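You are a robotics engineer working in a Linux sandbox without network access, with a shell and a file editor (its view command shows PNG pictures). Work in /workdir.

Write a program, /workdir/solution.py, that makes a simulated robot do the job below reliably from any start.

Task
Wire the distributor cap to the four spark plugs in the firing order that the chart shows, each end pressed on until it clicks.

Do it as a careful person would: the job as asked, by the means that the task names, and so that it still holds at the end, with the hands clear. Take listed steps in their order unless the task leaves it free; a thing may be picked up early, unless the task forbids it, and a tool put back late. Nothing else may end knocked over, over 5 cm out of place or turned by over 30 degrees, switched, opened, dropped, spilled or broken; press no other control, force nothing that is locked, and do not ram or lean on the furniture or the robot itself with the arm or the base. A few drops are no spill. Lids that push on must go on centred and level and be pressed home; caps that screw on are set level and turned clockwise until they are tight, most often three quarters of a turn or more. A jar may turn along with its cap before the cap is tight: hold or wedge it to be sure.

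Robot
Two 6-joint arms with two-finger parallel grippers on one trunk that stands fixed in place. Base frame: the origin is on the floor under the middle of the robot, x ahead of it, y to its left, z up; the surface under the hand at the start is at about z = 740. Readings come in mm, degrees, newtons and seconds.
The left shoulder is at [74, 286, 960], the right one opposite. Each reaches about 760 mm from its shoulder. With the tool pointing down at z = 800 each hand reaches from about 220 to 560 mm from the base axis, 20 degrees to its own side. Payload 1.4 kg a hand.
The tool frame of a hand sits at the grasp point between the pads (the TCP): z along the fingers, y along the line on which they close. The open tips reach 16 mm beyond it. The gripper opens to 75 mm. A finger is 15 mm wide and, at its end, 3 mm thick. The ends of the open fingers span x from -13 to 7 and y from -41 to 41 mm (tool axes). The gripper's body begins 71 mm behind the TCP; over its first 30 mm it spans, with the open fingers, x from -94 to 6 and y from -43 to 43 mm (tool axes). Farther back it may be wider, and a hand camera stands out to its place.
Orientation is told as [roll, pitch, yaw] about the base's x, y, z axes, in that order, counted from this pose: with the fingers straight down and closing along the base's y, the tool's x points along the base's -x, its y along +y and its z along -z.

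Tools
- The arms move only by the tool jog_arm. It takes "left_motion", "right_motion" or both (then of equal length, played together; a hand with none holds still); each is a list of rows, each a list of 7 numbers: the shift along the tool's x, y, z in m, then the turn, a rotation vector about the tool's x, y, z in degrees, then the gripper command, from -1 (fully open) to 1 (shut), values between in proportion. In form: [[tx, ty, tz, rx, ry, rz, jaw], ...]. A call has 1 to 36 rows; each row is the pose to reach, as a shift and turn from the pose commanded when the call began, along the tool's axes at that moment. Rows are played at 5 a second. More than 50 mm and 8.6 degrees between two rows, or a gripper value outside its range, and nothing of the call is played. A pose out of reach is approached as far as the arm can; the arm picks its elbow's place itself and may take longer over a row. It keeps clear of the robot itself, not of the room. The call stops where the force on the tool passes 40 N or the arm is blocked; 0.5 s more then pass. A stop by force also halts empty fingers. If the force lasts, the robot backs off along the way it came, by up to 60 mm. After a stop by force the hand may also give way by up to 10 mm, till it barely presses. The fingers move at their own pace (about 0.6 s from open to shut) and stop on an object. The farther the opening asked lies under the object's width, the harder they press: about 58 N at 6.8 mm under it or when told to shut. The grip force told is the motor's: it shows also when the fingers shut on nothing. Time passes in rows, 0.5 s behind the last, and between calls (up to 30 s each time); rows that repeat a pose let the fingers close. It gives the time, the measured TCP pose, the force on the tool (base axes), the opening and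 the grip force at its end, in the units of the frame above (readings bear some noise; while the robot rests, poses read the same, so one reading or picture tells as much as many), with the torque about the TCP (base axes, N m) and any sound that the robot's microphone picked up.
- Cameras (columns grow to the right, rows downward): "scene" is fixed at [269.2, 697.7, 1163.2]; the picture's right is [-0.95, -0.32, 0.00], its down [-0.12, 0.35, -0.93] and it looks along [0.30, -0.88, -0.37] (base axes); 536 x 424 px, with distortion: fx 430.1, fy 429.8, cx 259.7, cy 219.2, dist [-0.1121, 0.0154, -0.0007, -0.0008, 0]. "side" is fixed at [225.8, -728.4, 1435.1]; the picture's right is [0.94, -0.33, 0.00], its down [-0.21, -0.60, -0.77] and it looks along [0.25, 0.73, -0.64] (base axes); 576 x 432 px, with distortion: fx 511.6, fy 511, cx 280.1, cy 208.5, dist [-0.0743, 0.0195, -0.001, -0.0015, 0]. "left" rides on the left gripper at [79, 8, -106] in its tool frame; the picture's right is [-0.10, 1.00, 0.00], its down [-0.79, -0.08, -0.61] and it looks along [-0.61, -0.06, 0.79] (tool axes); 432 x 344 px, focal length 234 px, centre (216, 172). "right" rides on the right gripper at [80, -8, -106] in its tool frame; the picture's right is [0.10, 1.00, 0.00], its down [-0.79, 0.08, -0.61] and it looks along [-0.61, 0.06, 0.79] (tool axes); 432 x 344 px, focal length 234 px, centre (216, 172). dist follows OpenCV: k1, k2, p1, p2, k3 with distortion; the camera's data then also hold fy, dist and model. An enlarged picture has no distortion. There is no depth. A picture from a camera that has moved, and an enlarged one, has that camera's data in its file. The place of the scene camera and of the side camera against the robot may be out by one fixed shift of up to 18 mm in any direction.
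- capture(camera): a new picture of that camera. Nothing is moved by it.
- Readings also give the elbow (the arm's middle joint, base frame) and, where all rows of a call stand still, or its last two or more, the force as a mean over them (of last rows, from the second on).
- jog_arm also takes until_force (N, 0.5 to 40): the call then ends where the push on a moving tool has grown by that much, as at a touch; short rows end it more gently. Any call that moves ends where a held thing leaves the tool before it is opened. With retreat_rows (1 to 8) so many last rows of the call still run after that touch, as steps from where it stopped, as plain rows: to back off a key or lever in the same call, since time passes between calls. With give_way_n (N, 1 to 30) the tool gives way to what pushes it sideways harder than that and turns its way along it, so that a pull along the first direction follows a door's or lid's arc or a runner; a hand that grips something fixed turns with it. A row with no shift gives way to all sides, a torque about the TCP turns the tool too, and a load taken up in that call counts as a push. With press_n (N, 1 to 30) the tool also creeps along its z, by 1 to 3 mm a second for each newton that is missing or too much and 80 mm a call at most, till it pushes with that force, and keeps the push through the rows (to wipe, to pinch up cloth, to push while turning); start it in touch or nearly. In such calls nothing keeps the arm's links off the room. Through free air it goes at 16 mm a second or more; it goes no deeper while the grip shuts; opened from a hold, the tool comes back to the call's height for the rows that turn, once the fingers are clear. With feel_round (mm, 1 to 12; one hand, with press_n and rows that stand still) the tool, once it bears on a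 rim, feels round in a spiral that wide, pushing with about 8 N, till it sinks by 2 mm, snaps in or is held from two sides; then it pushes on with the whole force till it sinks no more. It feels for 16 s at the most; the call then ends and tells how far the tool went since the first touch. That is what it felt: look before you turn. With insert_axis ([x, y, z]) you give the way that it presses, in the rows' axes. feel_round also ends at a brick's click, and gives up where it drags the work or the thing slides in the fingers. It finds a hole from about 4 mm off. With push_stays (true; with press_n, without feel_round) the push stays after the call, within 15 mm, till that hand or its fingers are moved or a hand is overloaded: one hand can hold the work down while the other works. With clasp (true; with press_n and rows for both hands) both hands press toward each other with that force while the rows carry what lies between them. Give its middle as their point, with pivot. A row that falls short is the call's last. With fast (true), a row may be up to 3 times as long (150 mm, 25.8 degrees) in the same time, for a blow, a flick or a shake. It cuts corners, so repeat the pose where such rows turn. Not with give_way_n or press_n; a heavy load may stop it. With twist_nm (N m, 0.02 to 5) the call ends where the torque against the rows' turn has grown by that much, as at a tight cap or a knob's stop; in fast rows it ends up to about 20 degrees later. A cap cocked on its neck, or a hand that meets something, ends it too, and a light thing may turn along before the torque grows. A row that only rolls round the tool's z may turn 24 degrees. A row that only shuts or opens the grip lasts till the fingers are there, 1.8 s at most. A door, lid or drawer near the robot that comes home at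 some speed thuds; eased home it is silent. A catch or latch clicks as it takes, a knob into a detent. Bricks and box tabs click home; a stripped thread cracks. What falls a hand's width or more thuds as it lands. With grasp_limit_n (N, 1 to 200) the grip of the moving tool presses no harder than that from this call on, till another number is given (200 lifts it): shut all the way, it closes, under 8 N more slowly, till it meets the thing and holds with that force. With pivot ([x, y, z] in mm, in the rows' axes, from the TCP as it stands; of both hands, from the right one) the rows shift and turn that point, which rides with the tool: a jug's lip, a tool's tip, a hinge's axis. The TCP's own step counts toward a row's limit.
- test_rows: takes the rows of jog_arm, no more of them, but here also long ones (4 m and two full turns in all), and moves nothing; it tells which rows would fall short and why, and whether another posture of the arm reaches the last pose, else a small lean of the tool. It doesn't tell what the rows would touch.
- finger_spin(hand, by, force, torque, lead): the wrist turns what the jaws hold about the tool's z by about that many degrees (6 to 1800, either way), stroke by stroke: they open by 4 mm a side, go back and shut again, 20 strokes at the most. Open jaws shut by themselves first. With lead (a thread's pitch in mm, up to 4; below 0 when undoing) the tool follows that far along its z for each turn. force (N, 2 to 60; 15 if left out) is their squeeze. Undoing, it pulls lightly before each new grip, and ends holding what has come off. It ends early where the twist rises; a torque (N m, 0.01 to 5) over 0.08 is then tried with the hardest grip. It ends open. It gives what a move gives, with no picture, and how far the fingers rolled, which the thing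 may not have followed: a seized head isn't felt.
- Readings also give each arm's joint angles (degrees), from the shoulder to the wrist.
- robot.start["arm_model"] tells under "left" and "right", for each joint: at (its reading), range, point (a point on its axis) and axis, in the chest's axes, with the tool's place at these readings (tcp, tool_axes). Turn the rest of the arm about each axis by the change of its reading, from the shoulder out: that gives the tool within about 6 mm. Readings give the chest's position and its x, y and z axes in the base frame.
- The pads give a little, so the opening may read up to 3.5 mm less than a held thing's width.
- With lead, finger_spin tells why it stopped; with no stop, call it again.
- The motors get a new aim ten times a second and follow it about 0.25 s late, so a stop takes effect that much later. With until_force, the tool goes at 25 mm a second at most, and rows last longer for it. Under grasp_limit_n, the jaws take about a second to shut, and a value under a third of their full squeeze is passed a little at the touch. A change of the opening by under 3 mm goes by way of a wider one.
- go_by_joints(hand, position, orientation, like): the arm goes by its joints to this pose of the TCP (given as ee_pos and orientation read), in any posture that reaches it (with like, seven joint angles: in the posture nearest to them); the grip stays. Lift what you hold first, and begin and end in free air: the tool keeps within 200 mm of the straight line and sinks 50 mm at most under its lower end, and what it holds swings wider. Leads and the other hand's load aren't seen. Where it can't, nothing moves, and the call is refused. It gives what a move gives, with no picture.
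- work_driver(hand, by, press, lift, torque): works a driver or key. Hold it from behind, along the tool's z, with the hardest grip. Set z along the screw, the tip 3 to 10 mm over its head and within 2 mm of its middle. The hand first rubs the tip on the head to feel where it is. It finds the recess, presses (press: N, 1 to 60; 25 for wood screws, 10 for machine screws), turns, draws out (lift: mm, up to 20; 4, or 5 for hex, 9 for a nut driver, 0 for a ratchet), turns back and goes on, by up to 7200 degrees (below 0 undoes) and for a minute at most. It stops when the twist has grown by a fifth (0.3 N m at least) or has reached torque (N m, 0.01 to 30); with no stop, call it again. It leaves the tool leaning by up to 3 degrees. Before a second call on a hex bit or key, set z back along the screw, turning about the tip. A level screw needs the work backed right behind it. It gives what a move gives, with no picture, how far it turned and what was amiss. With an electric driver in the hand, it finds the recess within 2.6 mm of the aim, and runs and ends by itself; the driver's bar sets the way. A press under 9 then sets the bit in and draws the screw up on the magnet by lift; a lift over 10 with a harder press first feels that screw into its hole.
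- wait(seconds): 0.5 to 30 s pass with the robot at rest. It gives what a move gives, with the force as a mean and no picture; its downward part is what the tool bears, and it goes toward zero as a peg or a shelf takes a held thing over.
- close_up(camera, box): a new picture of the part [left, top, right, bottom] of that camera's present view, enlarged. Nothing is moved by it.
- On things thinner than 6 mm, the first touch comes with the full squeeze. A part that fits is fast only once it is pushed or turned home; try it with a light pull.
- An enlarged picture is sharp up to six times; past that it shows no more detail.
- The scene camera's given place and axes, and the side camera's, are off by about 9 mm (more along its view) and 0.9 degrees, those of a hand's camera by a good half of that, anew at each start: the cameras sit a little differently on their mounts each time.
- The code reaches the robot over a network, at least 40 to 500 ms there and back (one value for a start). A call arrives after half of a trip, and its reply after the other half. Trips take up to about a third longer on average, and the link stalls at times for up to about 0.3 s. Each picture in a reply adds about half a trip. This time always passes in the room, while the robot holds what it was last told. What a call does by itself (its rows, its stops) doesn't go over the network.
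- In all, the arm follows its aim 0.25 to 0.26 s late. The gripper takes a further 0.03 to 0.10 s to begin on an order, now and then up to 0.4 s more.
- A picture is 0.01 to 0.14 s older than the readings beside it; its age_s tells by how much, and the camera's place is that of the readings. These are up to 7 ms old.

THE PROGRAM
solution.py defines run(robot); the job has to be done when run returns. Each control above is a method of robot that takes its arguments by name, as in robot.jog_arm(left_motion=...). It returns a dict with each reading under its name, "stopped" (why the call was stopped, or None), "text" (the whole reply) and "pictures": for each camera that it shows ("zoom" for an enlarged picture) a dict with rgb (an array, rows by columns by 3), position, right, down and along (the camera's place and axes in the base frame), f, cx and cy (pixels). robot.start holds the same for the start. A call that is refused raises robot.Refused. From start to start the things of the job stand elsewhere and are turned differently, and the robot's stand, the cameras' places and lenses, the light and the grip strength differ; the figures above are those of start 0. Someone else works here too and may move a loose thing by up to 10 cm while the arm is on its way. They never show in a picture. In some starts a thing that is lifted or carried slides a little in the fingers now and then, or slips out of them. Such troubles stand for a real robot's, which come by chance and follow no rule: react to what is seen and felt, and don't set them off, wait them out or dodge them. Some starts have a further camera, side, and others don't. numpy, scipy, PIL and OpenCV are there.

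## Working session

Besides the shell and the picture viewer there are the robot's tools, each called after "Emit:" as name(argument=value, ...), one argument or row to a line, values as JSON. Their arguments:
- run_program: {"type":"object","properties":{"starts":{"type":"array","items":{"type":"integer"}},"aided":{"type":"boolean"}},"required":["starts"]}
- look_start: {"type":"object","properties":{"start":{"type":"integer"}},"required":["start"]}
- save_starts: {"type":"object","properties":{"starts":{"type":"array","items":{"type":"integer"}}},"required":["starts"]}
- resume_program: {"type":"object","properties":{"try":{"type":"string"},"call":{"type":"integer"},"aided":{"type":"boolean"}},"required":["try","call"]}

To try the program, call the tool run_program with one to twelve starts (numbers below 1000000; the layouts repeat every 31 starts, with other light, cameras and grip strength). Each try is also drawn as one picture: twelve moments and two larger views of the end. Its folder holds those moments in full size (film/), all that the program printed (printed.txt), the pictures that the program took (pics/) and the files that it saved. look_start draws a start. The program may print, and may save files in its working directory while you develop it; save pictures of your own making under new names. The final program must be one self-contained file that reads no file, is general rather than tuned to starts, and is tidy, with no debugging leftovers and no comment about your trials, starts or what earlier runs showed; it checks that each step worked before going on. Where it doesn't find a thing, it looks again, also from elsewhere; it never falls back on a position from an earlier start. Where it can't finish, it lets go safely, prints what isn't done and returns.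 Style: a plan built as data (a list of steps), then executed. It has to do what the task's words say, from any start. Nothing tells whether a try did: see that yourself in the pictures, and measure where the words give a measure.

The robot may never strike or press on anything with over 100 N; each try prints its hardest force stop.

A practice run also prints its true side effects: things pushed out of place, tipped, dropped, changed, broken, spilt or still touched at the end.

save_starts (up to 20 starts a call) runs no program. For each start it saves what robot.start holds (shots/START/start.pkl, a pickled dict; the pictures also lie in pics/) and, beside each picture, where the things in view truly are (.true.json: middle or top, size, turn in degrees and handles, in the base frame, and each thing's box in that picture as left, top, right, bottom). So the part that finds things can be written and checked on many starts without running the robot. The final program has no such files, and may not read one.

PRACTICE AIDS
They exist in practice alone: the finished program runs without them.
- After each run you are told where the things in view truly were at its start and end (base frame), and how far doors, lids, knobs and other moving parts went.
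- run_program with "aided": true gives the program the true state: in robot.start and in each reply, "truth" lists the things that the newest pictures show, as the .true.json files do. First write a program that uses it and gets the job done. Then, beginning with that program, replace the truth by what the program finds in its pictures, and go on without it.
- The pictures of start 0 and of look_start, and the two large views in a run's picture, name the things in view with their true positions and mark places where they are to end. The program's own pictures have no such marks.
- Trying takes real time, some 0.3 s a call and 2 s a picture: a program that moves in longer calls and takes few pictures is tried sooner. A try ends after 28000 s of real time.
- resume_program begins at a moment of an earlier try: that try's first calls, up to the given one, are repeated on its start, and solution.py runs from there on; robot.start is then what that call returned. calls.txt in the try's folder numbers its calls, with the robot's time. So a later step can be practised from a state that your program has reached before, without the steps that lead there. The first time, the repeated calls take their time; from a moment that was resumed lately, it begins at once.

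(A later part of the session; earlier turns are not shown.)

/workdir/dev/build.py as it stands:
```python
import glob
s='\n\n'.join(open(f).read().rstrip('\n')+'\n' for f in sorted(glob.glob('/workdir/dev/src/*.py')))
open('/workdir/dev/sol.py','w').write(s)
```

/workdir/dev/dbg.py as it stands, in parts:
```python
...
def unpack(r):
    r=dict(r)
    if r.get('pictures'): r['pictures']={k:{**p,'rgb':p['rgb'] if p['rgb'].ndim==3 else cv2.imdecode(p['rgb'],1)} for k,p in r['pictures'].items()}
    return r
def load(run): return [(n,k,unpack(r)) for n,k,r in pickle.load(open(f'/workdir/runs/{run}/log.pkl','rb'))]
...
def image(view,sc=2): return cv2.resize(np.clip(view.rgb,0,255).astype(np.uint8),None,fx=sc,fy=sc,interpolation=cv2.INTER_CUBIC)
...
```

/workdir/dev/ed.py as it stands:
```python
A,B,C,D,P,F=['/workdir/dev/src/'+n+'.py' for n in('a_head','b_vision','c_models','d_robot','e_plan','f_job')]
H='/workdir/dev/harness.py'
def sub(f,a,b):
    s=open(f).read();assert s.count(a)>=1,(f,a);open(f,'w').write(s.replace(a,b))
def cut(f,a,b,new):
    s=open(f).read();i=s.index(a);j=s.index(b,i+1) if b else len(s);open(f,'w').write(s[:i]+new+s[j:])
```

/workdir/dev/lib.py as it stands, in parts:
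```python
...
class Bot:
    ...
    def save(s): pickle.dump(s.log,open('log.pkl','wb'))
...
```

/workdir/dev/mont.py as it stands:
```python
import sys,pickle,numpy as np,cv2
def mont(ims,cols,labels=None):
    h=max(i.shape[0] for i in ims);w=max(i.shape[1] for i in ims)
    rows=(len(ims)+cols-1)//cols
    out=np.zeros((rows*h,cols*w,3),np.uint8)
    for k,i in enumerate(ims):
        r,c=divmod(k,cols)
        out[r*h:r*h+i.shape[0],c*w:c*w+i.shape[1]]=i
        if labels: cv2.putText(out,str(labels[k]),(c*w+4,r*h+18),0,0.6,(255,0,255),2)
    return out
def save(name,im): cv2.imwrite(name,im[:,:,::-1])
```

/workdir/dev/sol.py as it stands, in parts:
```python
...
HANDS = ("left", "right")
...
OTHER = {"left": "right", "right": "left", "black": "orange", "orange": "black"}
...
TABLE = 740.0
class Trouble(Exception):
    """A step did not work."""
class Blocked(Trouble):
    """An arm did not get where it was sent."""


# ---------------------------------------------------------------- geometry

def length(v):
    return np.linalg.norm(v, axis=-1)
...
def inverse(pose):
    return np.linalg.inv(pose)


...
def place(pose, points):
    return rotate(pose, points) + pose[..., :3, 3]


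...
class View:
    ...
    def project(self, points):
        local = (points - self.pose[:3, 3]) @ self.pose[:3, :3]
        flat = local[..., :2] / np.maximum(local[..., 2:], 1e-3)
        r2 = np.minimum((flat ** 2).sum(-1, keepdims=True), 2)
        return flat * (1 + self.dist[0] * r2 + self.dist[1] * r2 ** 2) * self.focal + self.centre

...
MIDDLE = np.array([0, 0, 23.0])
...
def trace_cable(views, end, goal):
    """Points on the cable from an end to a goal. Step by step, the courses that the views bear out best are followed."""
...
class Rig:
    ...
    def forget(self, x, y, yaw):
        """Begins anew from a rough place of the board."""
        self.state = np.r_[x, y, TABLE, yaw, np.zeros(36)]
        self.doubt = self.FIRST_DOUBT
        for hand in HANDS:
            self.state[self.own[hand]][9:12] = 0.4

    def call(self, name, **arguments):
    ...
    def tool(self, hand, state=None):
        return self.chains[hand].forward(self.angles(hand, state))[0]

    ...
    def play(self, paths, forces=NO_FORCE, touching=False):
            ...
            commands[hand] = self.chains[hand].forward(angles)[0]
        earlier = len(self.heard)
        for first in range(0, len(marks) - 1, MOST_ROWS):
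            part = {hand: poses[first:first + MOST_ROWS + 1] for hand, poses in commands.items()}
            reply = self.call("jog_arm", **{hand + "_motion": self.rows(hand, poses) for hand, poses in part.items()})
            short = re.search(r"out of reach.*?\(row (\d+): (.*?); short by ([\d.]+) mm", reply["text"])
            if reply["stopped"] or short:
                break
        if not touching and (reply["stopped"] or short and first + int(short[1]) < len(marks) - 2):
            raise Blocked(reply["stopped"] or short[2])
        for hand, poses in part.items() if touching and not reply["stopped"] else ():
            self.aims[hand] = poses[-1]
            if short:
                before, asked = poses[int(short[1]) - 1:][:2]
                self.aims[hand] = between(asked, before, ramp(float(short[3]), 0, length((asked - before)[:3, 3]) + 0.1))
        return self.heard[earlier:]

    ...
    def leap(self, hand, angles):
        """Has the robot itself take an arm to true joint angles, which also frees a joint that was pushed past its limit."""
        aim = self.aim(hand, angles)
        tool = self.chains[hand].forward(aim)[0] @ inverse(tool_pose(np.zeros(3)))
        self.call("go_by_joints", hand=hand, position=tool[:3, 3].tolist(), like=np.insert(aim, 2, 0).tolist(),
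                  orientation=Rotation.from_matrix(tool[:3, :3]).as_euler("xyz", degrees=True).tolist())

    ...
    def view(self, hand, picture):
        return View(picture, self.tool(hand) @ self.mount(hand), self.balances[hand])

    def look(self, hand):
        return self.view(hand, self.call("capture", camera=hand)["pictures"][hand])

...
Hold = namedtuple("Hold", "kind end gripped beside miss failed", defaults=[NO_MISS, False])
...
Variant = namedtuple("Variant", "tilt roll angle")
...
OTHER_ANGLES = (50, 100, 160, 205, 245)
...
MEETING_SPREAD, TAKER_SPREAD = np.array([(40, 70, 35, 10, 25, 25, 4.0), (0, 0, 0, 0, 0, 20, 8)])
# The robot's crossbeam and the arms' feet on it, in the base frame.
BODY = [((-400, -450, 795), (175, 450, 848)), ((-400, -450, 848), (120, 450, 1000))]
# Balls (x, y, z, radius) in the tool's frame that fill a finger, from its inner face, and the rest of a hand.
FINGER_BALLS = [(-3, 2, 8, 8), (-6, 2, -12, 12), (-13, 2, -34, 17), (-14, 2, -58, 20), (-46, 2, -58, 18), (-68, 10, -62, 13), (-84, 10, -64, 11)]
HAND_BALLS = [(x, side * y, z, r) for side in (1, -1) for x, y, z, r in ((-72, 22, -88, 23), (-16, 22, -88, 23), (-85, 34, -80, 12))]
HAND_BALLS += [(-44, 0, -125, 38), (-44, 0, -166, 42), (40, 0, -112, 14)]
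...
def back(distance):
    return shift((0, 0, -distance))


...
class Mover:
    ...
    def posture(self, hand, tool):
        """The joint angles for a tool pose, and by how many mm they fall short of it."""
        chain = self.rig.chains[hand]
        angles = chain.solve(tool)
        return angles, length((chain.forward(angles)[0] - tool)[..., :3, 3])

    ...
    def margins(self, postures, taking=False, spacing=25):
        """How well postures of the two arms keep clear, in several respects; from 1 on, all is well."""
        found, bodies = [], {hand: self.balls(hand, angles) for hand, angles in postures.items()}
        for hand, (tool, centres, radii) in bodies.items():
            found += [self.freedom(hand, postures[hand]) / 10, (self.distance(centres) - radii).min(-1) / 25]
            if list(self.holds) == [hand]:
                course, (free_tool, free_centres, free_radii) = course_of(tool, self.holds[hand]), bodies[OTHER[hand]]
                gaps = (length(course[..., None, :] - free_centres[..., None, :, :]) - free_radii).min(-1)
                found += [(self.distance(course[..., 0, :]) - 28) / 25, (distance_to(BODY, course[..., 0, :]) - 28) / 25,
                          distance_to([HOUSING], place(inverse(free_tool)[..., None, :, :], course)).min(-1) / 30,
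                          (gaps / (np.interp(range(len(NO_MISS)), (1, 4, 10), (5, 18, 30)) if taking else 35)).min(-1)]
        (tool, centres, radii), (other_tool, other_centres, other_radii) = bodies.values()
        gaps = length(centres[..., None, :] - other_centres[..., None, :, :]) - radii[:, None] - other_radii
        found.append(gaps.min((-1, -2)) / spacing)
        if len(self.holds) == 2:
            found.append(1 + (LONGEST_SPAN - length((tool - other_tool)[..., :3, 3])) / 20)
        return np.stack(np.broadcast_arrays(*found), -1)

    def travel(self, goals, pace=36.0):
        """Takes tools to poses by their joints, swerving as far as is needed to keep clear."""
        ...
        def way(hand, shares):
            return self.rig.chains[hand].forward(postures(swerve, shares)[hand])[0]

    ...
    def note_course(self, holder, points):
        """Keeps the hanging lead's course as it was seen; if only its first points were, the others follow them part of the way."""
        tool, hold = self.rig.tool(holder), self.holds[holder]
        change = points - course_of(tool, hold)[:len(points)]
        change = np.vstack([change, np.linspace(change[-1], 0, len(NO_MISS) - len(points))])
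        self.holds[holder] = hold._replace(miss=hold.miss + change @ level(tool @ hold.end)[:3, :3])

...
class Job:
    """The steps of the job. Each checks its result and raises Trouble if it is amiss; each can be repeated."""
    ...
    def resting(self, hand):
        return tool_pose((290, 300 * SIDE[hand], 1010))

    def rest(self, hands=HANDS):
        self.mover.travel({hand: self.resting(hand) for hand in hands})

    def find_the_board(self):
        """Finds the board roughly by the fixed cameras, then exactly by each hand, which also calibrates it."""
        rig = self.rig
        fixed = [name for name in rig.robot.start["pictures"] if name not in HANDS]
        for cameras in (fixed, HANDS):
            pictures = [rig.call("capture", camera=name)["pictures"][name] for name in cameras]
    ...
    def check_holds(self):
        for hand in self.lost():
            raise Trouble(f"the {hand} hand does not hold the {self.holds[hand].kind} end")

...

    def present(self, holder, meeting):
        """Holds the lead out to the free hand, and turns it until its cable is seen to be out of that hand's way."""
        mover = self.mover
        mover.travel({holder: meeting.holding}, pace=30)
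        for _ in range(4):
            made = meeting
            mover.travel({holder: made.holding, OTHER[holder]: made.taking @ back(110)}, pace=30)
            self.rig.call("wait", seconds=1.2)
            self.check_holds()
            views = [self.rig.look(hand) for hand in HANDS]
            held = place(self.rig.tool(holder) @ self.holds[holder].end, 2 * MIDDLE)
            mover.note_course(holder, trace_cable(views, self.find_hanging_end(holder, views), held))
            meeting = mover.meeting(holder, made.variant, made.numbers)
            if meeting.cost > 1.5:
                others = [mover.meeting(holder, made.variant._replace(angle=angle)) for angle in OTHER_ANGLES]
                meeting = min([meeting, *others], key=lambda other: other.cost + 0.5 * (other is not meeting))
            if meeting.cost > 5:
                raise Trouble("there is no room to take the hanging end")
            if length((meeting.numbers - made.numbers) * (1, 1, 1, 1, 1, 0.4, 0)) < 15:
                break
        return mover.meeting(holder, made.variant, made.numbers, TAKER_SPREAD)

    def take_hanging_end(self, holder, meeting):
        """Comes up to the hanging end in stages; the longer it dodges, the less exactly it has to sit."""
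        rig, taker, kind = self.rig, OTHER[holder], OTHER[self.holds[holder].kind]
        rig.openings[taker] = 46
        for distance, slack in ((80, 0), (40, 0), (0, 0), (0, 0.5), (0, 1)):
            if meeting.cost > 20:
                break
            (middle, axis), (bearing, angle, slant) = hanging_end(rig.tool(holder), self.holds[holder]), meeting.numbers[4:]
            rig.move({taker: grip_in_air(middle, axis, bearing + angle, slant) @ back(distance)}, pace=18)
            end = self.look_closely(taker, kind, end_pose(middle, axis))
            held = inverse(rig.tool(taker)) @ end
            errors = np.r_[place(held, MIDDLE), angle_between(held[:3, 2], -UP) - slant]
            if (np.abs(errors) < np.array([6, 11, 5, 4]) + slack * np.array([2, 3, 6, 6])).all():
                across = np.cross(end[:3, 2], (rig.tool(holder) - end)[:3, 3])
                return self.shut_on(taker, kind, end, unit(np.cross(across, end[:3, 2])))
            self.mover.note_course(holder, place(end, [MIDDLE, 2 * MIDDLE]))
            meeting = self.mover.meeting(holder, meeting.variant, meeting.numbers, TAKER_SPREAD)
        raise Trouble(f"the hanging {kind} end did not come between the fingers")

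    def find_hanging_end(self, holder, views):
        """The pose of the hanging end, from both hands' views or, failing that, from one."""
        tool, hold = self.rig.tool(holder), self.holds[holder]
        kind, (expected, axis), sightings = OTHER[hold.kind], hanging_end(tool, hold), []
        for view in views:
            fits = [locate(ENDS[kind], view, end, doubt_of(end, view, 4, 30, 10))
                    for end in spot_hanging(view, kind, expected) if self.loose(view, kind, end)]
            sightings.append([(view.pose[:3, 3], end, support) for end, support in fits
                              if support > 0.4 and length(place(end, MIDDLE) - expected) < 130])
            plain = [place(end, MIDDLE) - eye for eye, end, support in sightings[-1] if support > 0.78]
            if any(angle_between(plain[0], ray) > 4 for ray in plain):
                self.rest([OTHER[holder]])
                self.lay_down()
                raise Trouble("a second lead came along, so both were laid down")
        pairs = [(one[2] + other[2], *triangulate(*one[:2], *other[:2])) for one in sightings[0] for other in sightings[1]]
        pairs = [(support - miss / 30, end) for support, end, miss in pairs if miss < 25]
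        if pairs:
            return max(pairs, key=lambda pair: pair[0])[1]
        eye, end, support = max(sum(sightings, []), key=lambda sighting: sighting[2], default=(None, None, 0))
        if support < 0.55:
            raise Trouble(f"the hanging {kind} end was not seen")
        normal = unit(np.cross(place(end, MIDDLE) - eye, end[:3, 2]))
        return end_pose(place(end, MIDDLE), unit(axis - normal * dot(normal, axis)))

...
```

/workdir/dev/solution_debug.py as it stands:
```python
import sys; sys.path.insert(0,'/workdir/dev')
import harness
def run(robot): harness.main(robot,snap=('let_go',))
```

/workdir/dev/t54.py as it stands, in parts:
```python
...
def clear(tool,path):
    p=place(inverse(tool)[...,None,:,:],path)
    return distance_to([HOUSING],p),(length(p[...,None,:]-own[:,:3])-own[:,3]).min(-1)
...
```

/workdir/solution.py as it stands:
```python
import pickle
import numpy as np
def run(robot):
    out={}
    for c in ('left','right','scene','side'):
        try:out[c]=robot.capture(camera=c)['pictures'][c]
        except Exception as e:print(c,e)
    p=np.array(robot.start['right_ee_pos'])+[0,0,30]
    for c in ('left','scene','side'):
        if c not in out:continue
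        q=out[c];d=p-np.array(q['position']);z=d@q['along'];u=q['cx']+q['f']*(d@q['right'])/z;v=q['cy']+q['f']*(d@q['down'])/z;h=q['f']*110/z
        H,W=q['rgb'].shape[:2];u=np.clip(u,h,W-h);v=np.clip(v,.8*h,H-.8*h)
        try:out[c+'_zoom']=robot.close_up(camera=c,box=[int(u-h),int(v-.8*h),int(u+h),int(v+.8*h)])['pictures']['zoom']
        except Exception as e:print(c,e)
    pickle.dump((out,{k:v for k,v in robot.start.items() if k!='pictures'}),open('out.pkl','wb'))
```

```bash
cd /workdir/dev; export OMP_NUM_THREADS=1; python3 - <<'E'
from ed import *
sub(P,'''BODY = [((-400, -450, 795), (175, 450, 848)), ((-400, -450, 848), (120, 450, 1000))]
# Balls (x, y, z, radius) in the tool's frame that fill a finger, from its inner face, and the rest of a hand.
FINGER_BALLS = [(-3, 2, 8, 8), (-6, 2, -12, 12), (-13, 2, -34, 17), (-14, 2, -58, 20), (-46, 2, -58, 18), (-68, 10, -62, 13), (-84, 10, -64, 11)]
''','''BODY = [((-400, -450, 795), (175, 450, 848)), ((-400, -450, 848), (120, 450, 1000)),
        ((0, 240, 848), (145, 370, 1020)), ((0, -370, 848), (145, -240, 1020))]
# Balls (x, y, z, radius) in the tool's frame that fill a finger with the hollow of its back, from its inner face, and the rest of a hand.
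FINGER_BALLS = [(-3, 2, 8, 8), (-6, 2, -12, 12), (-13, 2, -34, 17), (-14, 2, -58, 20), (-46, 2, -58, 18),
                (-25, 6, -8, 9), (-41, 6, -21, 9), (-57, 6, -34, 9), (-71, 10, -52, 13), (-84, 10, -64, 11)]
''')
cut(F,"    def present(self","    def take_hanging_end",'''    def present(self, holder, meeting):
        """Holds the lead out to the free hand, and turns it until its cable is seen to be out of that hand's way."""
        mover, variant = self.mover, meeting.variant
        mover.travel({holder: meeting.holding}, pace=30)
        for _ in range(5):
            mover.travel({holder: meeting.holding, OTHER[holder]: meeting.taking @ back(110)}, pace=30)
            self.rig.call("wait", seconds=1.2)
            self.check_holds()
            views = [self.rig.look(hand) for hand in HANDS]
            held = place(self.rig.tool(holder) @ self.holds[holder].end, 2 * MIDDLE)
            mover.note_course(holder, trace_cable(views, self.find_hanging_end(holder, views), held))
            as_held = mover.meeting(holder, variant, meeting.numbers, TAKER_SPREAD)
            meeting = mover.meeting(holder, variant, meeting.numbers)
            if meeting.cost > 1.5:
                others = [mover.meeting(holder, variant._replace(angle=angle)) for angle in OTHER_ANGLES]
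                meeting = min([meeting, *others], key=lambda other: other.cost + 0.5 * (other is not meeting))
                variant = meeting.variant
            if as_held.cost < min(meeting.cost + 0.4, 5):
                return as_held
            if meeting.cost > 5:
                break
        raise Trouble("there is no room to take the hanging end")

''')
sub(F,'''            plain = [place(end, MIDDLE) - eye for eye, end, support in sightings[-1] if support > 0.78]''',
'''            plain = [place(end, MIDDLE) - eye for eye, end, support in sightings[-1] if support > 0.78 and end[2, 3] > TABLE + 50]''')
sub(F,'''    def rest(self, hands=HANDS):
        self.mover.travel({hand: self.resting(hand) for hand in hands})
''','''    def rest(self, hands=HANDS):
        """Takes hands to their resting places; where the way is barred, the robot seeks one itself."""
        try:
            self.mover.travel({hand: self.resting(hand) for hand in hands})
        except Barred:
            for hand in hands:
                self.rig.leap(hand, self.mover.posture(hand, self.resting(hand))[0])
''')
sub(A,'''    """An arm did not get where it was sent."""
''','''    """An arm did not get where it was sent."""


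class Barred(Blocked):
    """The robot held an arm back, for its joints' limits or to keep clear of itself."""
''')
sub(D,'''        if not touching and (reply["stopped"] or short and first + int(short[1]) < len(marks) - 2):
            raise Blocked(reply["stopped"] or short[2])
''','''        if not touching and reply["stopped"]:
            raise Blocked(reply["stopped"])
        if not touching and short and first + int(short[1]) < len(marks) - 2:
            raise Barred(short[2])
''')
E
python3 build.py; cat > t62.py <<'E'
from dbg import *
T=pickle.load(open('takes.pkl','rb'));J={}
class R:pass
for o in T:
    if o['run'] not in J:
        r=R();r.start=unpack(pickle.load(open(f"/workdir/runs/{o['run']}/log.pkl",'rb'))[0][2]);J[o['run']]=Job(r);J[o['run']].rig.forget(0,0,0)
    job=J[o['run']];job.rig.state=o['state'];job.holds.clear();h=o['holder'];job.holds[h]=Hold(*o['hold']);job.wired[:]=o['wired'];job.rig.openings[OTHER[h]]=55
    v=Variant(*o['meeting'][1]);m=job.mover;t=time.process_time()
    a=m.meeting(h,v,o['meeting'][2],TAKER_SPREAD);b=m.meeting(h,v,o['meeting'][2])
    s=''
    if b.cost>1.5:
        c=[m.meeting(h,v._replace(angle=x)) for x in OTHER_ANGLES];c=min(c,key=lambda x:x.cost);s=f'{c.cost:.1f} {c.numbers.round()}'
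    print(o['run'][9:],o['k'],o['res'][:24],f"was {o['meeting'][0]:.1f} {o['meeting'][2].round()} held {a.cost:.1f} {a.numbers[5:].round()} near {b.cost:.1f}",s,f'{time.process_time()-t:.1f}s')
E
python3 t62.py
```

```text
167 42 ok was 0.4 [-197.  259.  257.   52.  -69.  142.   72.] held 0.3 [149.  71.] near 0.3  1.4s
167 103 ok was 0.5 [-237.   78.  281.   58.   41. -117.   72.] held 9.2 [-113.   76.] near 1.1  1.4s
167 119 the orange end is not se was 0.4 [-199.  268.  266.   51.  -58.   78.   70.] held 6.7 [87. 64.] near 6.8 6.1 [-200.  328.  235.   59.  -57.   84.   63.] 5.9s
167 138 the orange end is not se was 4.9 [-200.  362.  215.   67.  -44.   86.   68.] held 8.1 [95. 64.] near 4.8 4.5 [-209.  378.  227.   60.  -28.   88.   60.] 6.2s
167 163 the hanging orange end d was 0.1 [-210.  205.  283.   52. -160.  251.   66.] held 2.3 [263.  69.] near 0.8  1.4s
167 193 ok was 1.2 [-217.  264.  264.   72.   22.   50.   72.] held 14.6 [38. 83.] near 11.9 1.9 [-239.  341.  250.  104. -163.  303.   62.] 6.2s
167 263 ok was 0.0 [-194.   73.  282.   52.   41. -104.   74.] held 0.0 [-104.   74.] near 0.0  1.5s
167 291 ok was 0.1 [-197.  282.  281.   52.  -60.   77.   66.] held 0.1 [76. 66.] near 0.1  1.5s
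167 361 ok was 0.8 [-285.  220.  232.   69. -151.  261.   74.] held 0.8 [260.  74.] near 0.7  1.5s
183 46 ok was 0.1 [-197.  247.  262.   51.  -65.  128.   74.] held 0.1 [118.  74.] near 0.1  1.4s
183 106 ok was 0.2 [-194.   72.  281.   52.   40. -109.   77.] held 0.3 [-109.   77.] near 0.3  1.3s
183 122 the right hand does not  was 0.1 [-197.  300.  279.   52.  -58.   84.   69.] held 0.1 [84. 69.] near 0.1  1.4s
183 140 the right hand does not  was 0.1 [-203.  330.  233.   76.  -44.   82.   67.] held 0.1 [82. 67.] near 0.1  1.5s
183 160 ok was 0.1 [-196.  218.  285.   52. -149.  240.   66.] held 0.1 [240.  66.] near 0.1  1.6s
183 218 ok was 0.4 [-205.   74.  276.   47.   37. -101.   74.] held 0.4 [-103.   74.] near 0.1  1.7s
183 281 ok was 1.5 [-245.  271.  301.   34.  -78.  156.   78.] held 2.0 [157.  78.] near 1.2  1.8s
179 42 ok was 0.1 [-196.  253.  281.   53.  -79.  120.   73.] held 0.1 [120.  73.] near 0.1  1.6s
179 62 the hanging orange end d was 0.1 [-188.   46.  293.   52.   48.  -73.   65.] held 0.4 [-68.  66.] near 0.2  1.6s
179 84 ok was 0.3 [-200.  -66.  235.   70.   35.  -89.   66.] held 0.8 [-84.  69.] near 0.6  1.6s
179 141 ok was 0.1 [-212.    1.  287.   46.   50.  -79.   74.] held 0.1 [-79.  74.] near 0.1  1.7s
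179 232 ok was 0.1 [-202.  296.  252.   50.  -45.   87.   66.] held 0.1 [87. 66.] near 0.1  1.7s
179 291 ok was 0.2 [-196.  105.  280.   53.   69. -115.   70.] held 0.2 [-115.   70.] near 0.2  1.7s
177 42 ok was 0.2 [-197.  246.  250.   52.  -72.  119.   74.] held 0.2 [119.  74.] near 0.1  1.6s
177 103 ok was 4.8 [-197.   88.  280.   46.   32.  -93.   74.] held 4.8 [-92.  74.] near 0.3  1.6s
177 207 ok was 0.3 [-184.  -64.  380.   65.  130. -194.   74.] held 0.3 [-189.   75.] near 0.3  1.8s
177 233 the hanging orange end d was 1.0 [-244.  159.  225.   68. -157.  268.   71.] held 12.4 [270.  77.] near 6.5 11.3 [-229.  186.  222.   65. -145.  244.   71.] 7.9s
177 259 the hanging orange end d was 0.2 [-227.  221.  260.   82. -157.  256.   67.] held 1.6 [260.  72.] near 0.7  1.7s
177 309 ok was 0.2 [-198.  307.  262.   50.  -42.   85.   69.] held 0.2 [85. 69.] near 0.2  1.7s
177 373 ok was 0.1 [-194.  344.  246.   54.  -55.  110.   75.] held 0.1 [109.  74.] near 0.1  1.7s
177 409 the hanging orange end d was 0.4 [-204.   61.  288.   45.   45.  -86.   60.] held 6.4 [-111.   56.] near 1.0  1.8s
177 423 the hanging orange end d was 73.4 [-246.   46.  253.   54.   27.  -97.   66.] held 1.2 [-108.   65.] near 1.2  1.7s
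```

```bash
cd /workdir/dev; export OMP_NUM_THREADS=1; cat > t63.py <<'E'
from dbg import *
T=pickle.load(open('takes.pkl','rb'));o=[x for x in T if x['run'].endswith('167') and x['k']==163][0]
class R:pass
r=R();r.start=unpack(pickle.load(open(f"/workdir/runs/{o['run']}/log.pkl",'rb'))[0][2]);job=Job(r);rig=job.rig;rig.forget(0,0,0);rig.state=o['state']
P,rd=pickle.load(open('/workdir/runs/034_start167/out.pkl','rb'));rig.reading=rd
views=[rig.view(h,P[h]) for h in HANDS];z=rig.view('left',P['left_zoom'])
end=o['steps'][3][2];hold=Hold(*o['hold'])
c=trace_cable(views+[z],end,place(rig.tool('left')@hold.end,2*MIDDLE))
t=rig.tool('right');print(place(inverse(t),c[:10]).round())
ims=[]
for v in (z,views[1]):
    im=image(v,2)
    for u in v.project(c):cv2.circle(im,tuple(int(x) for x in np.clip(u*2,-99,2999)),3,(0,255,255),-1)
    for s in(1,-1):
        for x,y,zz,rr in FINGER_BALLS:
            p=place(t,(x,s*(23+y),zz));u=v.project(p);cv2.circle(im,tuple(int(x) for x in u*2),int(2*rr*v.focal[0]/place(inverse(v.pose),p)[2]),(255,0,255),1)
        cv2.circle(im,tuple(int(x) for x in v.project(place(t,(3,s*23,16)))*2),4,(0,255,0),-1)
    ims.append(cv2.resize(im,(750,600)))
save('/workdir/view/a.png',mont(ims,2,['l','r']))
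E
python3 t63.py
```

```text
[[ -2.  -0.  22.]
 [-21.  -0.   9.]
 [-31.   3.  -1.]
 [-41.  12.  -6.]
 [-47.  25.  -3.]
 [-51.  39.  -0.]
 [-56.  52.   1.]
 [-58.  67.   2.]
 [-63.  80.   1.]
 [-74.  90.  -0.]]
```

View /workdir/view/a.png

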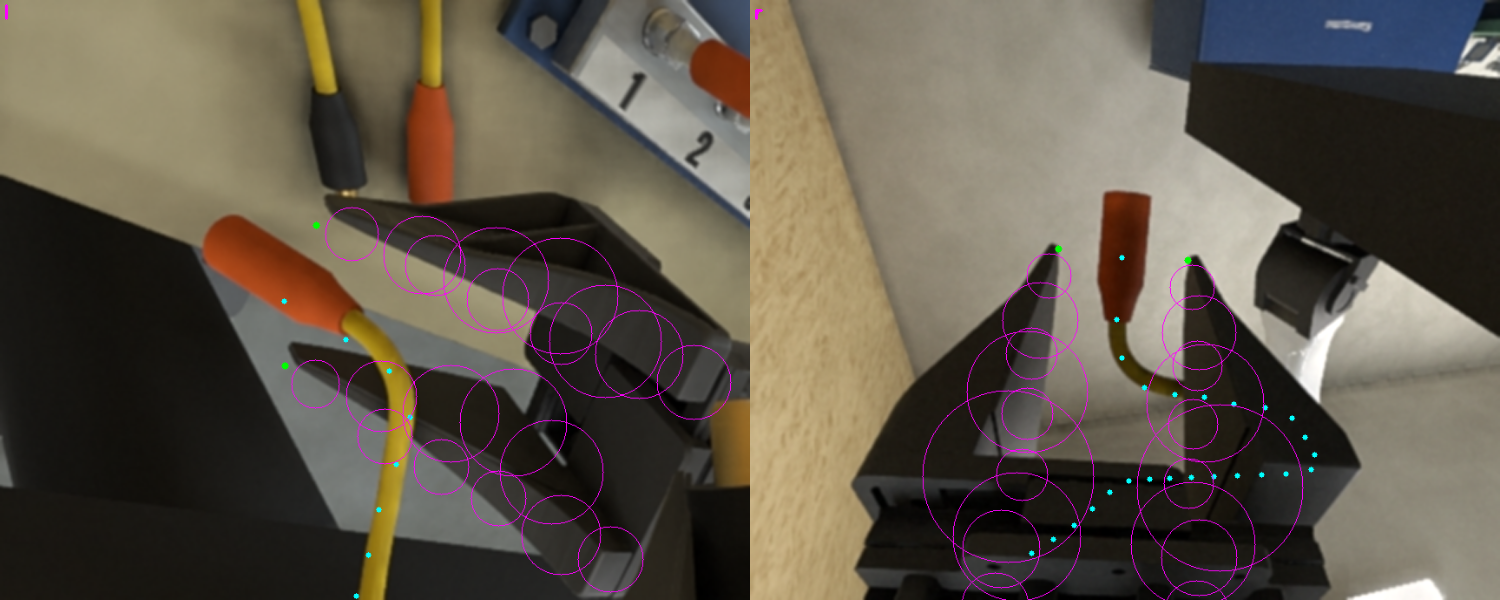

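```bash
cd /workdir/dev; export OMP_NUM_THREADS=1; python3 - <<'E'
from ed import *
sub(P,"(1, 4, 10), (5, 18, 30))","(1, 4, 10), (5, 21, 30))")
E
python3 build.py; python3 fake.py 0 | tail -2; python3 fake.py 1 | tail -2; cp -r src src_034; cp solution_debug.py ../solution.py
```

```text
  grip 0.0
   {'orange': np.int64(-22), 'black': np.int64(84)} {'right': array([16.2, 17.1, 18.5]), 'left': array([57.7, 49.4, 55.5])} [(array([  0.,   0., -19.]), np.float64(340.4221750846893)), (array([  0.,  -0., -19.]), np.float64(83.54008049013278))]
  grip 0.0
   {'orange': np.int64(-48), 'black': np.int64(86)} {'right': array([16.2, 16.2, 17.8]), 'left': array([51.2, 26.8, 36.1])} [(array([  0.,   0., -19.]), np.float64(254.1132240463034)), (array([  2.8,  -1. , -19. ]), np.float64(26.346277710925435))]
```

Emit:
run_program(
  starts=[208,239,198,214,210,211,184,185],
  aided=true,
)

```text
start 208: the program ran to its end; ended at 796 s after 347 calls; force stops 0; side effects: none; picture: runs/035_start208/film.png
truly, at the start (base frame, mm): ignition lead middle [449.0, 232.0, 745.0]; black lead end middle [349.0, 255.0, 748.0], turned -89.0 degrees; orange lead end middle [350.0, 207.0, 749.0], turned -89.0 degrees; ignition lead middle [372.0, 156.0, 745.0]; black lead end middle [274.0, 126.0, 748.0], turned -59.0 degrees; orange lead end middle [299.0, 85.0, 749.0], turned -59.0 degrees; ignition lead middle [347.0, -166.0, 783.0]; black lead end middle [279.0, -98.0, 749.0], turned -95.0 degrees; orange lead end middle [275.0, -145.0, 749.0], turned -95.0 degrees; ignition lead middle [408.0, -309.0, 745.0]; black lead end middle [305.0, -319.0, 748.0], turned -71.0 degrees; orange lead end middle [321.0, -364.0, 749.0], turned -71.0 degrees
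truly, at the end (base frame, mm): ignition lead middle [426.0, -81.0, 939.0]; black lead end middle [524.0, -88.0, 883.0], turned 64.0 degrees; orange lead end middle [367.0, -39.0, 824.0], turned -115.0 degrees; ignition lead middle [403.0, -39.0, 934.0]; black lead end middle [478.0, -87.0, 883.0], turned -175.0 degrees; orange lead end middle [368.0, 12.0, 824.0], turned -118.0 degrees; ignition lead middle [410.0, -50.0, 931.0]; black lead end middle [480.0, -42.0, 883.0], turned -39.0 degrees; orange lead end middle [368.0, -91.0, 824.0], turned 121.0 degrees; ignition lead middle [444.0, -94.0, 936.0]; black lead end middle [524.0, -42.0, 883.0], turned -109.0 degrees; orange lead end middle [368.0, -143.0, 824.0], turned -37.0 degrees
share 3: there is no room to take the hanging end
share 3: there is no room to take the hanging end
carry 2: the arm would meet the other arm
All four leads are on.

start 239: the program ran to its end; ended at 738 s after 349 calls; force stops 0; side effects: none; picture: runs/035_start239/film.png
truly, at the start (base frame, mm): ignition lead middle [449.0, 232.0, 745.0]; black lead end middle [349.0, 255.0, 748.0], turned -89.0 degrees; orange lead end middle [350.0, 207.0, 749.0], turned -89.0 degrees; ignition lead middle [372.0, 156.0, 745.0]; black lead end middle [274.0, 126.0, 748.0], turned -59.0 degrees; orange lead end middle [299.0, 85.0, 749.0], turned -59.0 degrees; ignition lead middle [347.0, -166.0, 783.0]; black lead end middle [279.0, -98.0, 749.0], turned -95.0 degrees; orange lead end middle [275.0, -145.0, 749.0], turned -95.0 degrees; ignition lead middle [408.0, -309.0, 745.0]; black lead end middle [305.0, -319.0, 748.0], turned -71.0 degrees; orange lead end middle [321.0, -364.0, 749.0], turned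 -71.0 degrees
truly, at the end (base frame, mm): ignition lead middle [409.0, -38.0, 942.0]; black lead end middle [479.0, -88.0, 883.0], turned -168.0 degrees; orange lead end middle [368.0, 12.0, 824.0], turned -125.0 degrees; ignition lead middle [435.0, -71.0, 942.0]; black lead end middle [524.0, -88.0, 883.0], turned -142.0 degrees; orange lead end middle [368.0, -40.0, 824.0], turned -111.0 degrees; ignition lead middle [394.0, -20.0, 891.0]; black lead end middle [478.0, -42.0, 883.0], turned -112.0 degrees; orange lead end middle [368.0, -89.0, 824.0], turned 85.0 degrees; ignition lead middle [444.0, -106.0, 938.0]; black lead end middle [524.0, -43.0, 883.0], turned -113.0 degrees; orange lead end middle [368.0, -143.0, 824.0], turned -39.0 degrees
share 3: the hanging black end was not seen
share 3: the black end is not seen well from close by
share 3: the hanging black end was not seen
share 3: there is no room to take the hanging end
carry 3: the arm would meet the other arm
All four leads are on.

start 198: the program ran to its end; ended at 728 s after 346 calls; force stops 0; side effects: none; picture: runs/035_start198/film.png
truly, at the start (base frame, mm): ignition lead middle [430.0, 209.0, 745.0]; black lead end middle [328.0, 222.0, 748.0], turned -84.0 degrees; orange lead end middle [333.0, 175.0, 749.0], turned -84.0 degrees; ignition lead middle [416.0, 107.0, 745.0]; black lead end middle [316.0, 95.0, 748.0], turned -70.0 degrees; orange lead end middle [323.0, 69.0, 749.0], turned -80.0 degrees; ignition lead middle [395.0, -168.0, 775.0]; black lead end middle [307.0, -130.0, 749.0], turned -67.0 degrees; orange lead end middle [325.0, -174.0, 749.0], turned -68.0 degrees; ignition lead middle [576.0, -367.0, 745.0]; black lead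 end middle [476.0, -341.0, 748.0], turned -91.0 degrees; orange lead end middle [476.0, -388.0, 749.0], turned -91.0 degrees
truly, at the end (base frame, mm): ignition lead middle [482.0, -71.0, 942.0]; black lead end middle [574.0, -88.0, 883.0], turned -141.0 degrees; orange lead end middle [417.0, -40.0, 824.0], turned -111.0 degrees; ignition lead middle [488.0, -104.0, 940.0]; black lead end middle [574.0, -43.0, 883.0], turned -159.0 degrees; orange lead end middle [418.0, -143.0, 824.0], turned -135.0 degrees; ignition lead middle [449.0, -50.0, 926.0]; black lead end middle [529.0, -42.0, 883.0], turned -89.0 degrees; orange lead end middle [417.0, -91.0, 824.0], turned 52.0 degrees; ignition lead middle [454.0, -32.0, 927.0]; black lead end middle [529.0, -88.0, 883.0], turned -23.0 degrees; orange lead end middle [418.0, 13.0, 824.0], turned 46.0 degrees
share 3: there is no room to take the hanging end
share 3: there is no room to take the hanging end
share 3: there is no room to take the hanging end
carry 3: the arm would meet the other arm
carry 3: the arm would meet the other arm
carry 3: the arm would meet the other arm
carry 3: the arm would meet the other arm
All four leads are on.

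start 214: the program ran to its end; ended at 536 s after 282 calls; force stops 0; side effects: none; picture: runs/035_start214/film.png
truly, at the start (base frame, mm): ignition lead middle [528.0, 194.0, 745.0]; black lead end middle [431.0, 228.0, 748.0], turned -96.0 degrees; orange lead end middle [427.0, 180.0, 749.0], turned -96.0 degrees; ignition lead middle [462.0, 133.0, 745.0]; black lead end middle [359.0, 137.0, 748.0], turned -79.0 degrees; orange lead end middle [369.0, 90.0, 749.0], turned -79.0 degrees; ignition lead middle [402.0, -142.0, 777.0]; black lead end middle [308.0, -155.0, 748.0], turned -67.0 degrees; orange lead end middle [326.0, -199.0, 749.0], turned -68.0 degrees; ignition lead middle [461.0, -266.0, 745.0]; black lead end middle [357.0, -267.0, 748.0], turned -75.0 degrees; orange lead end middle [373.0, -319.0, 749.0], turned -73.0 degrees
truly, at the end (base frame, mm): ignition lead middle [455.0, -38.0, 941.0]; black lead end middle [528.0, -88.0, 883.0], turned -167.0 degrees; orange lead end middle [418.0, 12.0, 824.0], turned -116.0 degrees; ignition lead middle [483.0, -67.0, 943.0]; black lead end middle [575.0, -88.0, 883.0], turned -173.0 degrees; orange lead end middle [417.0, -39.0, 824.0], turned -112.0 degrees; ignition lead middle [478.0, -81.0, 938.0]; black lead end middle [575.0, -43.0, 883.0], turned -117.0 degrees; orange lead end middle [417.0, -143.0, 824.0], turned 179.0 degrees; ignition lead middle [464.0, -84.0, 943.0]; black lead end middle [529.0, -42.0, 883.0], turned -102.0 degrees; orange lead end middle [417.0, -91.0, 824.0], turned -71.0 degrees
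All four leads are on.

start 210: the program ran to its end; ended at 1046 s after 746 calls; force stops 0; side effects: none; picture: runs/035_start210/film.png
truly, at the start (base frame, mm): ignition lead middle [424.0, 272.0, 745.0]; black lead end middle [328.0, 233.0, 748.0], turned -54.0 degrees; orange lead end middle [357.0, 194.0, 749.0], turned -54.0 degrees; ignition lead middle [413.0, 55.0, 770.0]; black lead end middle [329.0, 101.0, 750.0], turned -108.0 degrees; orange lead end middle [317.0, 49.0, 749.0], turned -109.0 degrees; ignition lead middle [428.0, -313.0, 745.0]; black lead end middle [348.0, -248.0, 748.0], turned -115.0 degrees; orange lead end middle [327.0, -291.0, 749.0], turned -116.0 degrees; ignition lead middle [596.0, -286.0, 745.0]; black lead end middle [495.0, -308.0, 750.0], turned -63.0 degrees; orange lead end middle [518.0, -354.0, 749.0], turned -63.0 degrees
truly, at the end (base frame, mm): ignition lead middle [418.0, -314.0, 745.0]; black lead end middle [377.0, -208.0, 749.0], turned -140.0 degrees; orange lead end middle [302.0, -304.0, 749.0], turned -112.0 degrees; ignition lead middle [514.0, -9.0, 900.0]; black lead end middle [529.0, -88.0, 883.0], turned 179.0 degrees; orange lead end middle [419.0, 13.0, 824.0], turned 83.0 degrees; ignition lead middle [465.0, -84.0, 944.0]; black lead end middle [528.0, -43.0, 883.0], turned -111.0 degrees; orange lead end middle [418.0, -91.0, 824.0], turned -71.0 degrees; ignition lead middle [595.0, -286.0, 745.0]; black lead end middle [493.0, -308.0, 749.0], turned -64.0 degrees; orange lead end middle [518.0, -355.0, 749.0], turned -63.0 degrees
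enter 3 black: the black end did not go home on its post
enter 3 black: stopped in row 4 (left hand): the arm was blocked; the commanded pose is now the measured one
enter 3 black: the black end is not seen between the fingers
line_up 4 black: the board was not recognised from close by
line_up 4 black: the board was not recognised from close by
line_up 4 black: the board was not recognised from close by
line_up 4 black: the board was not recognised from close by
line_up 4 black: the board was not recognised from close by
line_up 4 black: the board was not recognised from close by
line_up 4 black: the board was not recognised from close by
line_up 4 black: the board was not recognised from close by
line_up 4 black: the board was not recognised from close by
line_up 4 black: the board was not recognised from close by
line_up 4 black: the board was not recognised from close by
line_up 4 black: the board was not recognised from close by
line_up 4 black: the board was not recognised from close by
line_up 4 black: the board was not recognised from close by
line_up 4 black: the board was not recognised from close by
line_up 4 black: the board was not recognised from close by
line_up 4 black: the board was not recognised from close by
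line_up 4 black: the board was not recognised from close by
line_up 4 black: the board was not recognised from close by
line_up 4 black: the board was not recognised from close by
line_up 4 black: the board was not recognised from close by
line_up 4 black: the board was not recognised from close by
line_up 4 black: the board was not recognised from close by
line_up 4 black: the board was not recognised from close by
line_up 4 black: the board was not recognised from close by
line_up 4 black: the board was not recognised from close by
line_up 4 black: the board was not recognised from close by
line_up 4 black: the board was not recognised from close by
line_up 4 black: the board was not recognised from close by
line_up 4 black: the board was not recognised from close by
line_up 4 black: the board was not recognised from close by
enter 4 black: stopped in row 5 (left hand): the arm was blocked; the commanded pose is now the measured one
line_up 4 black: the board was not recognised from close by
line_up 4 black: the black end is not seen between the fingers
share 4: the hanging black end was not seen
share 4: the arm would meet the robot's body
enter 4 orange: the orange end is not seen between the fingers
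Not wired: cylinder 4, 2

start 211: the program ran to its end; ended at 549 s after 301 calls; force stops 0; side effects: none; picture: runs/035_start211/film.png
truly, at the start (base frame, mm): ignition lead middle [506.0, 142.0, 745.0]; black lead end middle [409.0, 176.0, 748.0], turned -96.0 degrees; orange lead end middle [404.0, 128.0, 749.0], turned -96.0 degrees; ignition lead middle [358.0, -32.0, 771.0]; black lead end middle [291.0, 41.0, 749.0], turned -119.0 degrees; orange lead end middle [268.0, -2.0, 749.0], turned -121.0 degrees; ignition lead middle [371.0, -264.0, 745.0]; black lead end middle [264.0, -262.0, 748.0], turned -63.0 degrees; orange lead end middle [286.0, -304.0, 749.0], turned -63.0 degrees; ignition lead middle [474.0, -372.0, 745.0]; black lead end middle [372.0, -385.0, 748.0], turned -69.0 degrees; orange lead end middle [389.0, -430.0, 749.0], turned -70.0 degrees
truly, at the end (base frame, mm): ignition lead middle [438.0, -126.0, 941.0]; black lead end middle [524.0, -138.0, 883.0], turned 74.0 degrees; orange lead end middle [368.0, -89.0, 824.0], turned -129.0 degrees; ignition lead middle [433.0, -55.0, 925.0]; black lead end middle [478.0, -138.0, 883.0], turned -164.0 degrees; orange lead end middle [366.0, -37.0, 824.0], turned 96.0 degrees; ignition lead middle [451.0, -172.0, 928.0]; black lead end middle [524.0, -93.0, 883.0], turned -89.0 degrees; orange lead end middle [368.0, -193.0, 824.0], turned -39.0 degrees; ignition lead middle [427.0, -146.0, 937.0]; black lead end middle [478.0, -93.0, 883.0], turned -85.0 degrees; orange lead end middle [368.0, -141.0, 824.0], turned -37.0 degrees
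All four leads are on.

start 184: the program ran to its end; ended at 493 s after 284 calls; force stops 0; side effects: none; picture: runs/035_start184/film.png
truly, at the start (base frame, mm): ignition lead middle [389.0, 82.0, 745.0]; black lead end middle [303.0, 138.0, 748.0], turned -109.0 degrees; orange lead end middle [287.0, 92.0, 749.0], turned -109.0 degrees; ignition lead middle [374.0, -12.0, 745.0]; black lead end middle [278.0, 15.0, 748.0], turned -98.0 degrees; orange lead end middle [271.0, -32.0, 749.0], turned -98.0 degrees; ignition lead middle [364.0, -298.0, 754.0]; black lead end middle [274.0, -244.0, 749.0], turned -87.0 degrees; orange lead end middle [277.0, -292.0, 749.0], turned -88.0 degrees; ignition lead middle [416.0, -383.0, 745.0]; black lead end middle [313.0, -386.0, 748.0], turned -75.0 degrees; orange lead end middle [326.0, -432.0, 749.0], turned -75.0 degrees
truly, at the end (base frame, mm): ignition lead middle [408.0, -132.0, 942.0]; black lead end middle [478.0, -188.0, 883.0], turned -162.0 degrees; orange lead end middle [368.0, -88.0, 824.0], turned -116.0 degrees; ignition lead middle [420.0, -198.0, 936.0]; black lead end middle [478.0, -143.0, 883.0], turned -159.0 degrees; orange lead end middle [367.0, -191.0, 824.0], turned -97.0 degrees; ignition lead middle [438.0, -211.0, 934.0]; black lead end middle [524.0, -143.0, 883.0], turned -65.0 degrees; orange lead end middle [370.0, -243.0, 824.0], turned 170.0 degrees; ignition lead middle [437.0, -157.0, 938.0]; black lead end middle [525.0, -188.0, 883.0], turned -7.0 degrees; orange lead end middle [368.0, -139.0, 824.0], turned 2.0 degrees
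All four leads are on.

start 185: the program ran to its end; ended at 491 s after 304 calls; force stops 0; side effects: none; picture: runs/035_start185/film.png
truly, at the start (base frame, mm): ignition lead middle [521.0, 224.0, 745.0]; black lead end middle [424.0, 257.0, 748.0], turned -95.0 degrees; orange lead end middle [420.0, 209.0, 749.0], turned -95.0 degrees; ignition lead middle [387.0, 68.0, 752.0]; black lead end middle [295.0, 40.0, 749.0], turned -69.0 degrees; orange lead end middle [312.0, -6.0, 749.0], turned -69.0 degrees; ignition lead middle [367.0, -177.0, 751.0]; black lead end middle [307.0, -90.0, 748.0], turned -110.0 degrees; orange lead end middle [291.0, -135.0, 749.0], turned -109.0 degrees; ignition lead middle [444.0, -271.0, 745.0]; black lead end middle [348.0, -307.0, 748.0], turned -56.0 degrees; orange lead end middle [375.0, -346.0, 749.0], turned -56.0 degrees
truly, at the end (base frame, mm): ignition lead middle [484.0, -71.0, 942.0]; black lead end middle [574.0, -88.0, 883.0], turned -147.0 degrees; orange lead end middle [418.0, -39.0, 824.0], turned -112.0 degrees; ignition lead middle [466.0, -30.0, 943.0]; black lead end middle [528.0, -88.0, 883.0], turned 171.0 degrees; orange lead end middle [417.0, 13.0, 824.0], turned 144.0 degrees; ignition lead middle [493.0, -119.0, 929.0]; black lead end middle [575.0, -43.0, 883.0], turned -125.0 degrees; orange lead end middle [418.0, -142.0, 824.0], turned -88.0 degrees; ignition lead middle [469.0, -87.0, 943.0]; black lead end middle [529.0, -42.0, 883.0], turned -103.0 degrees; orange lead end middle [417.0, -91.0, 824.0], turned -70.0 degrees
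All four leads are on.
```

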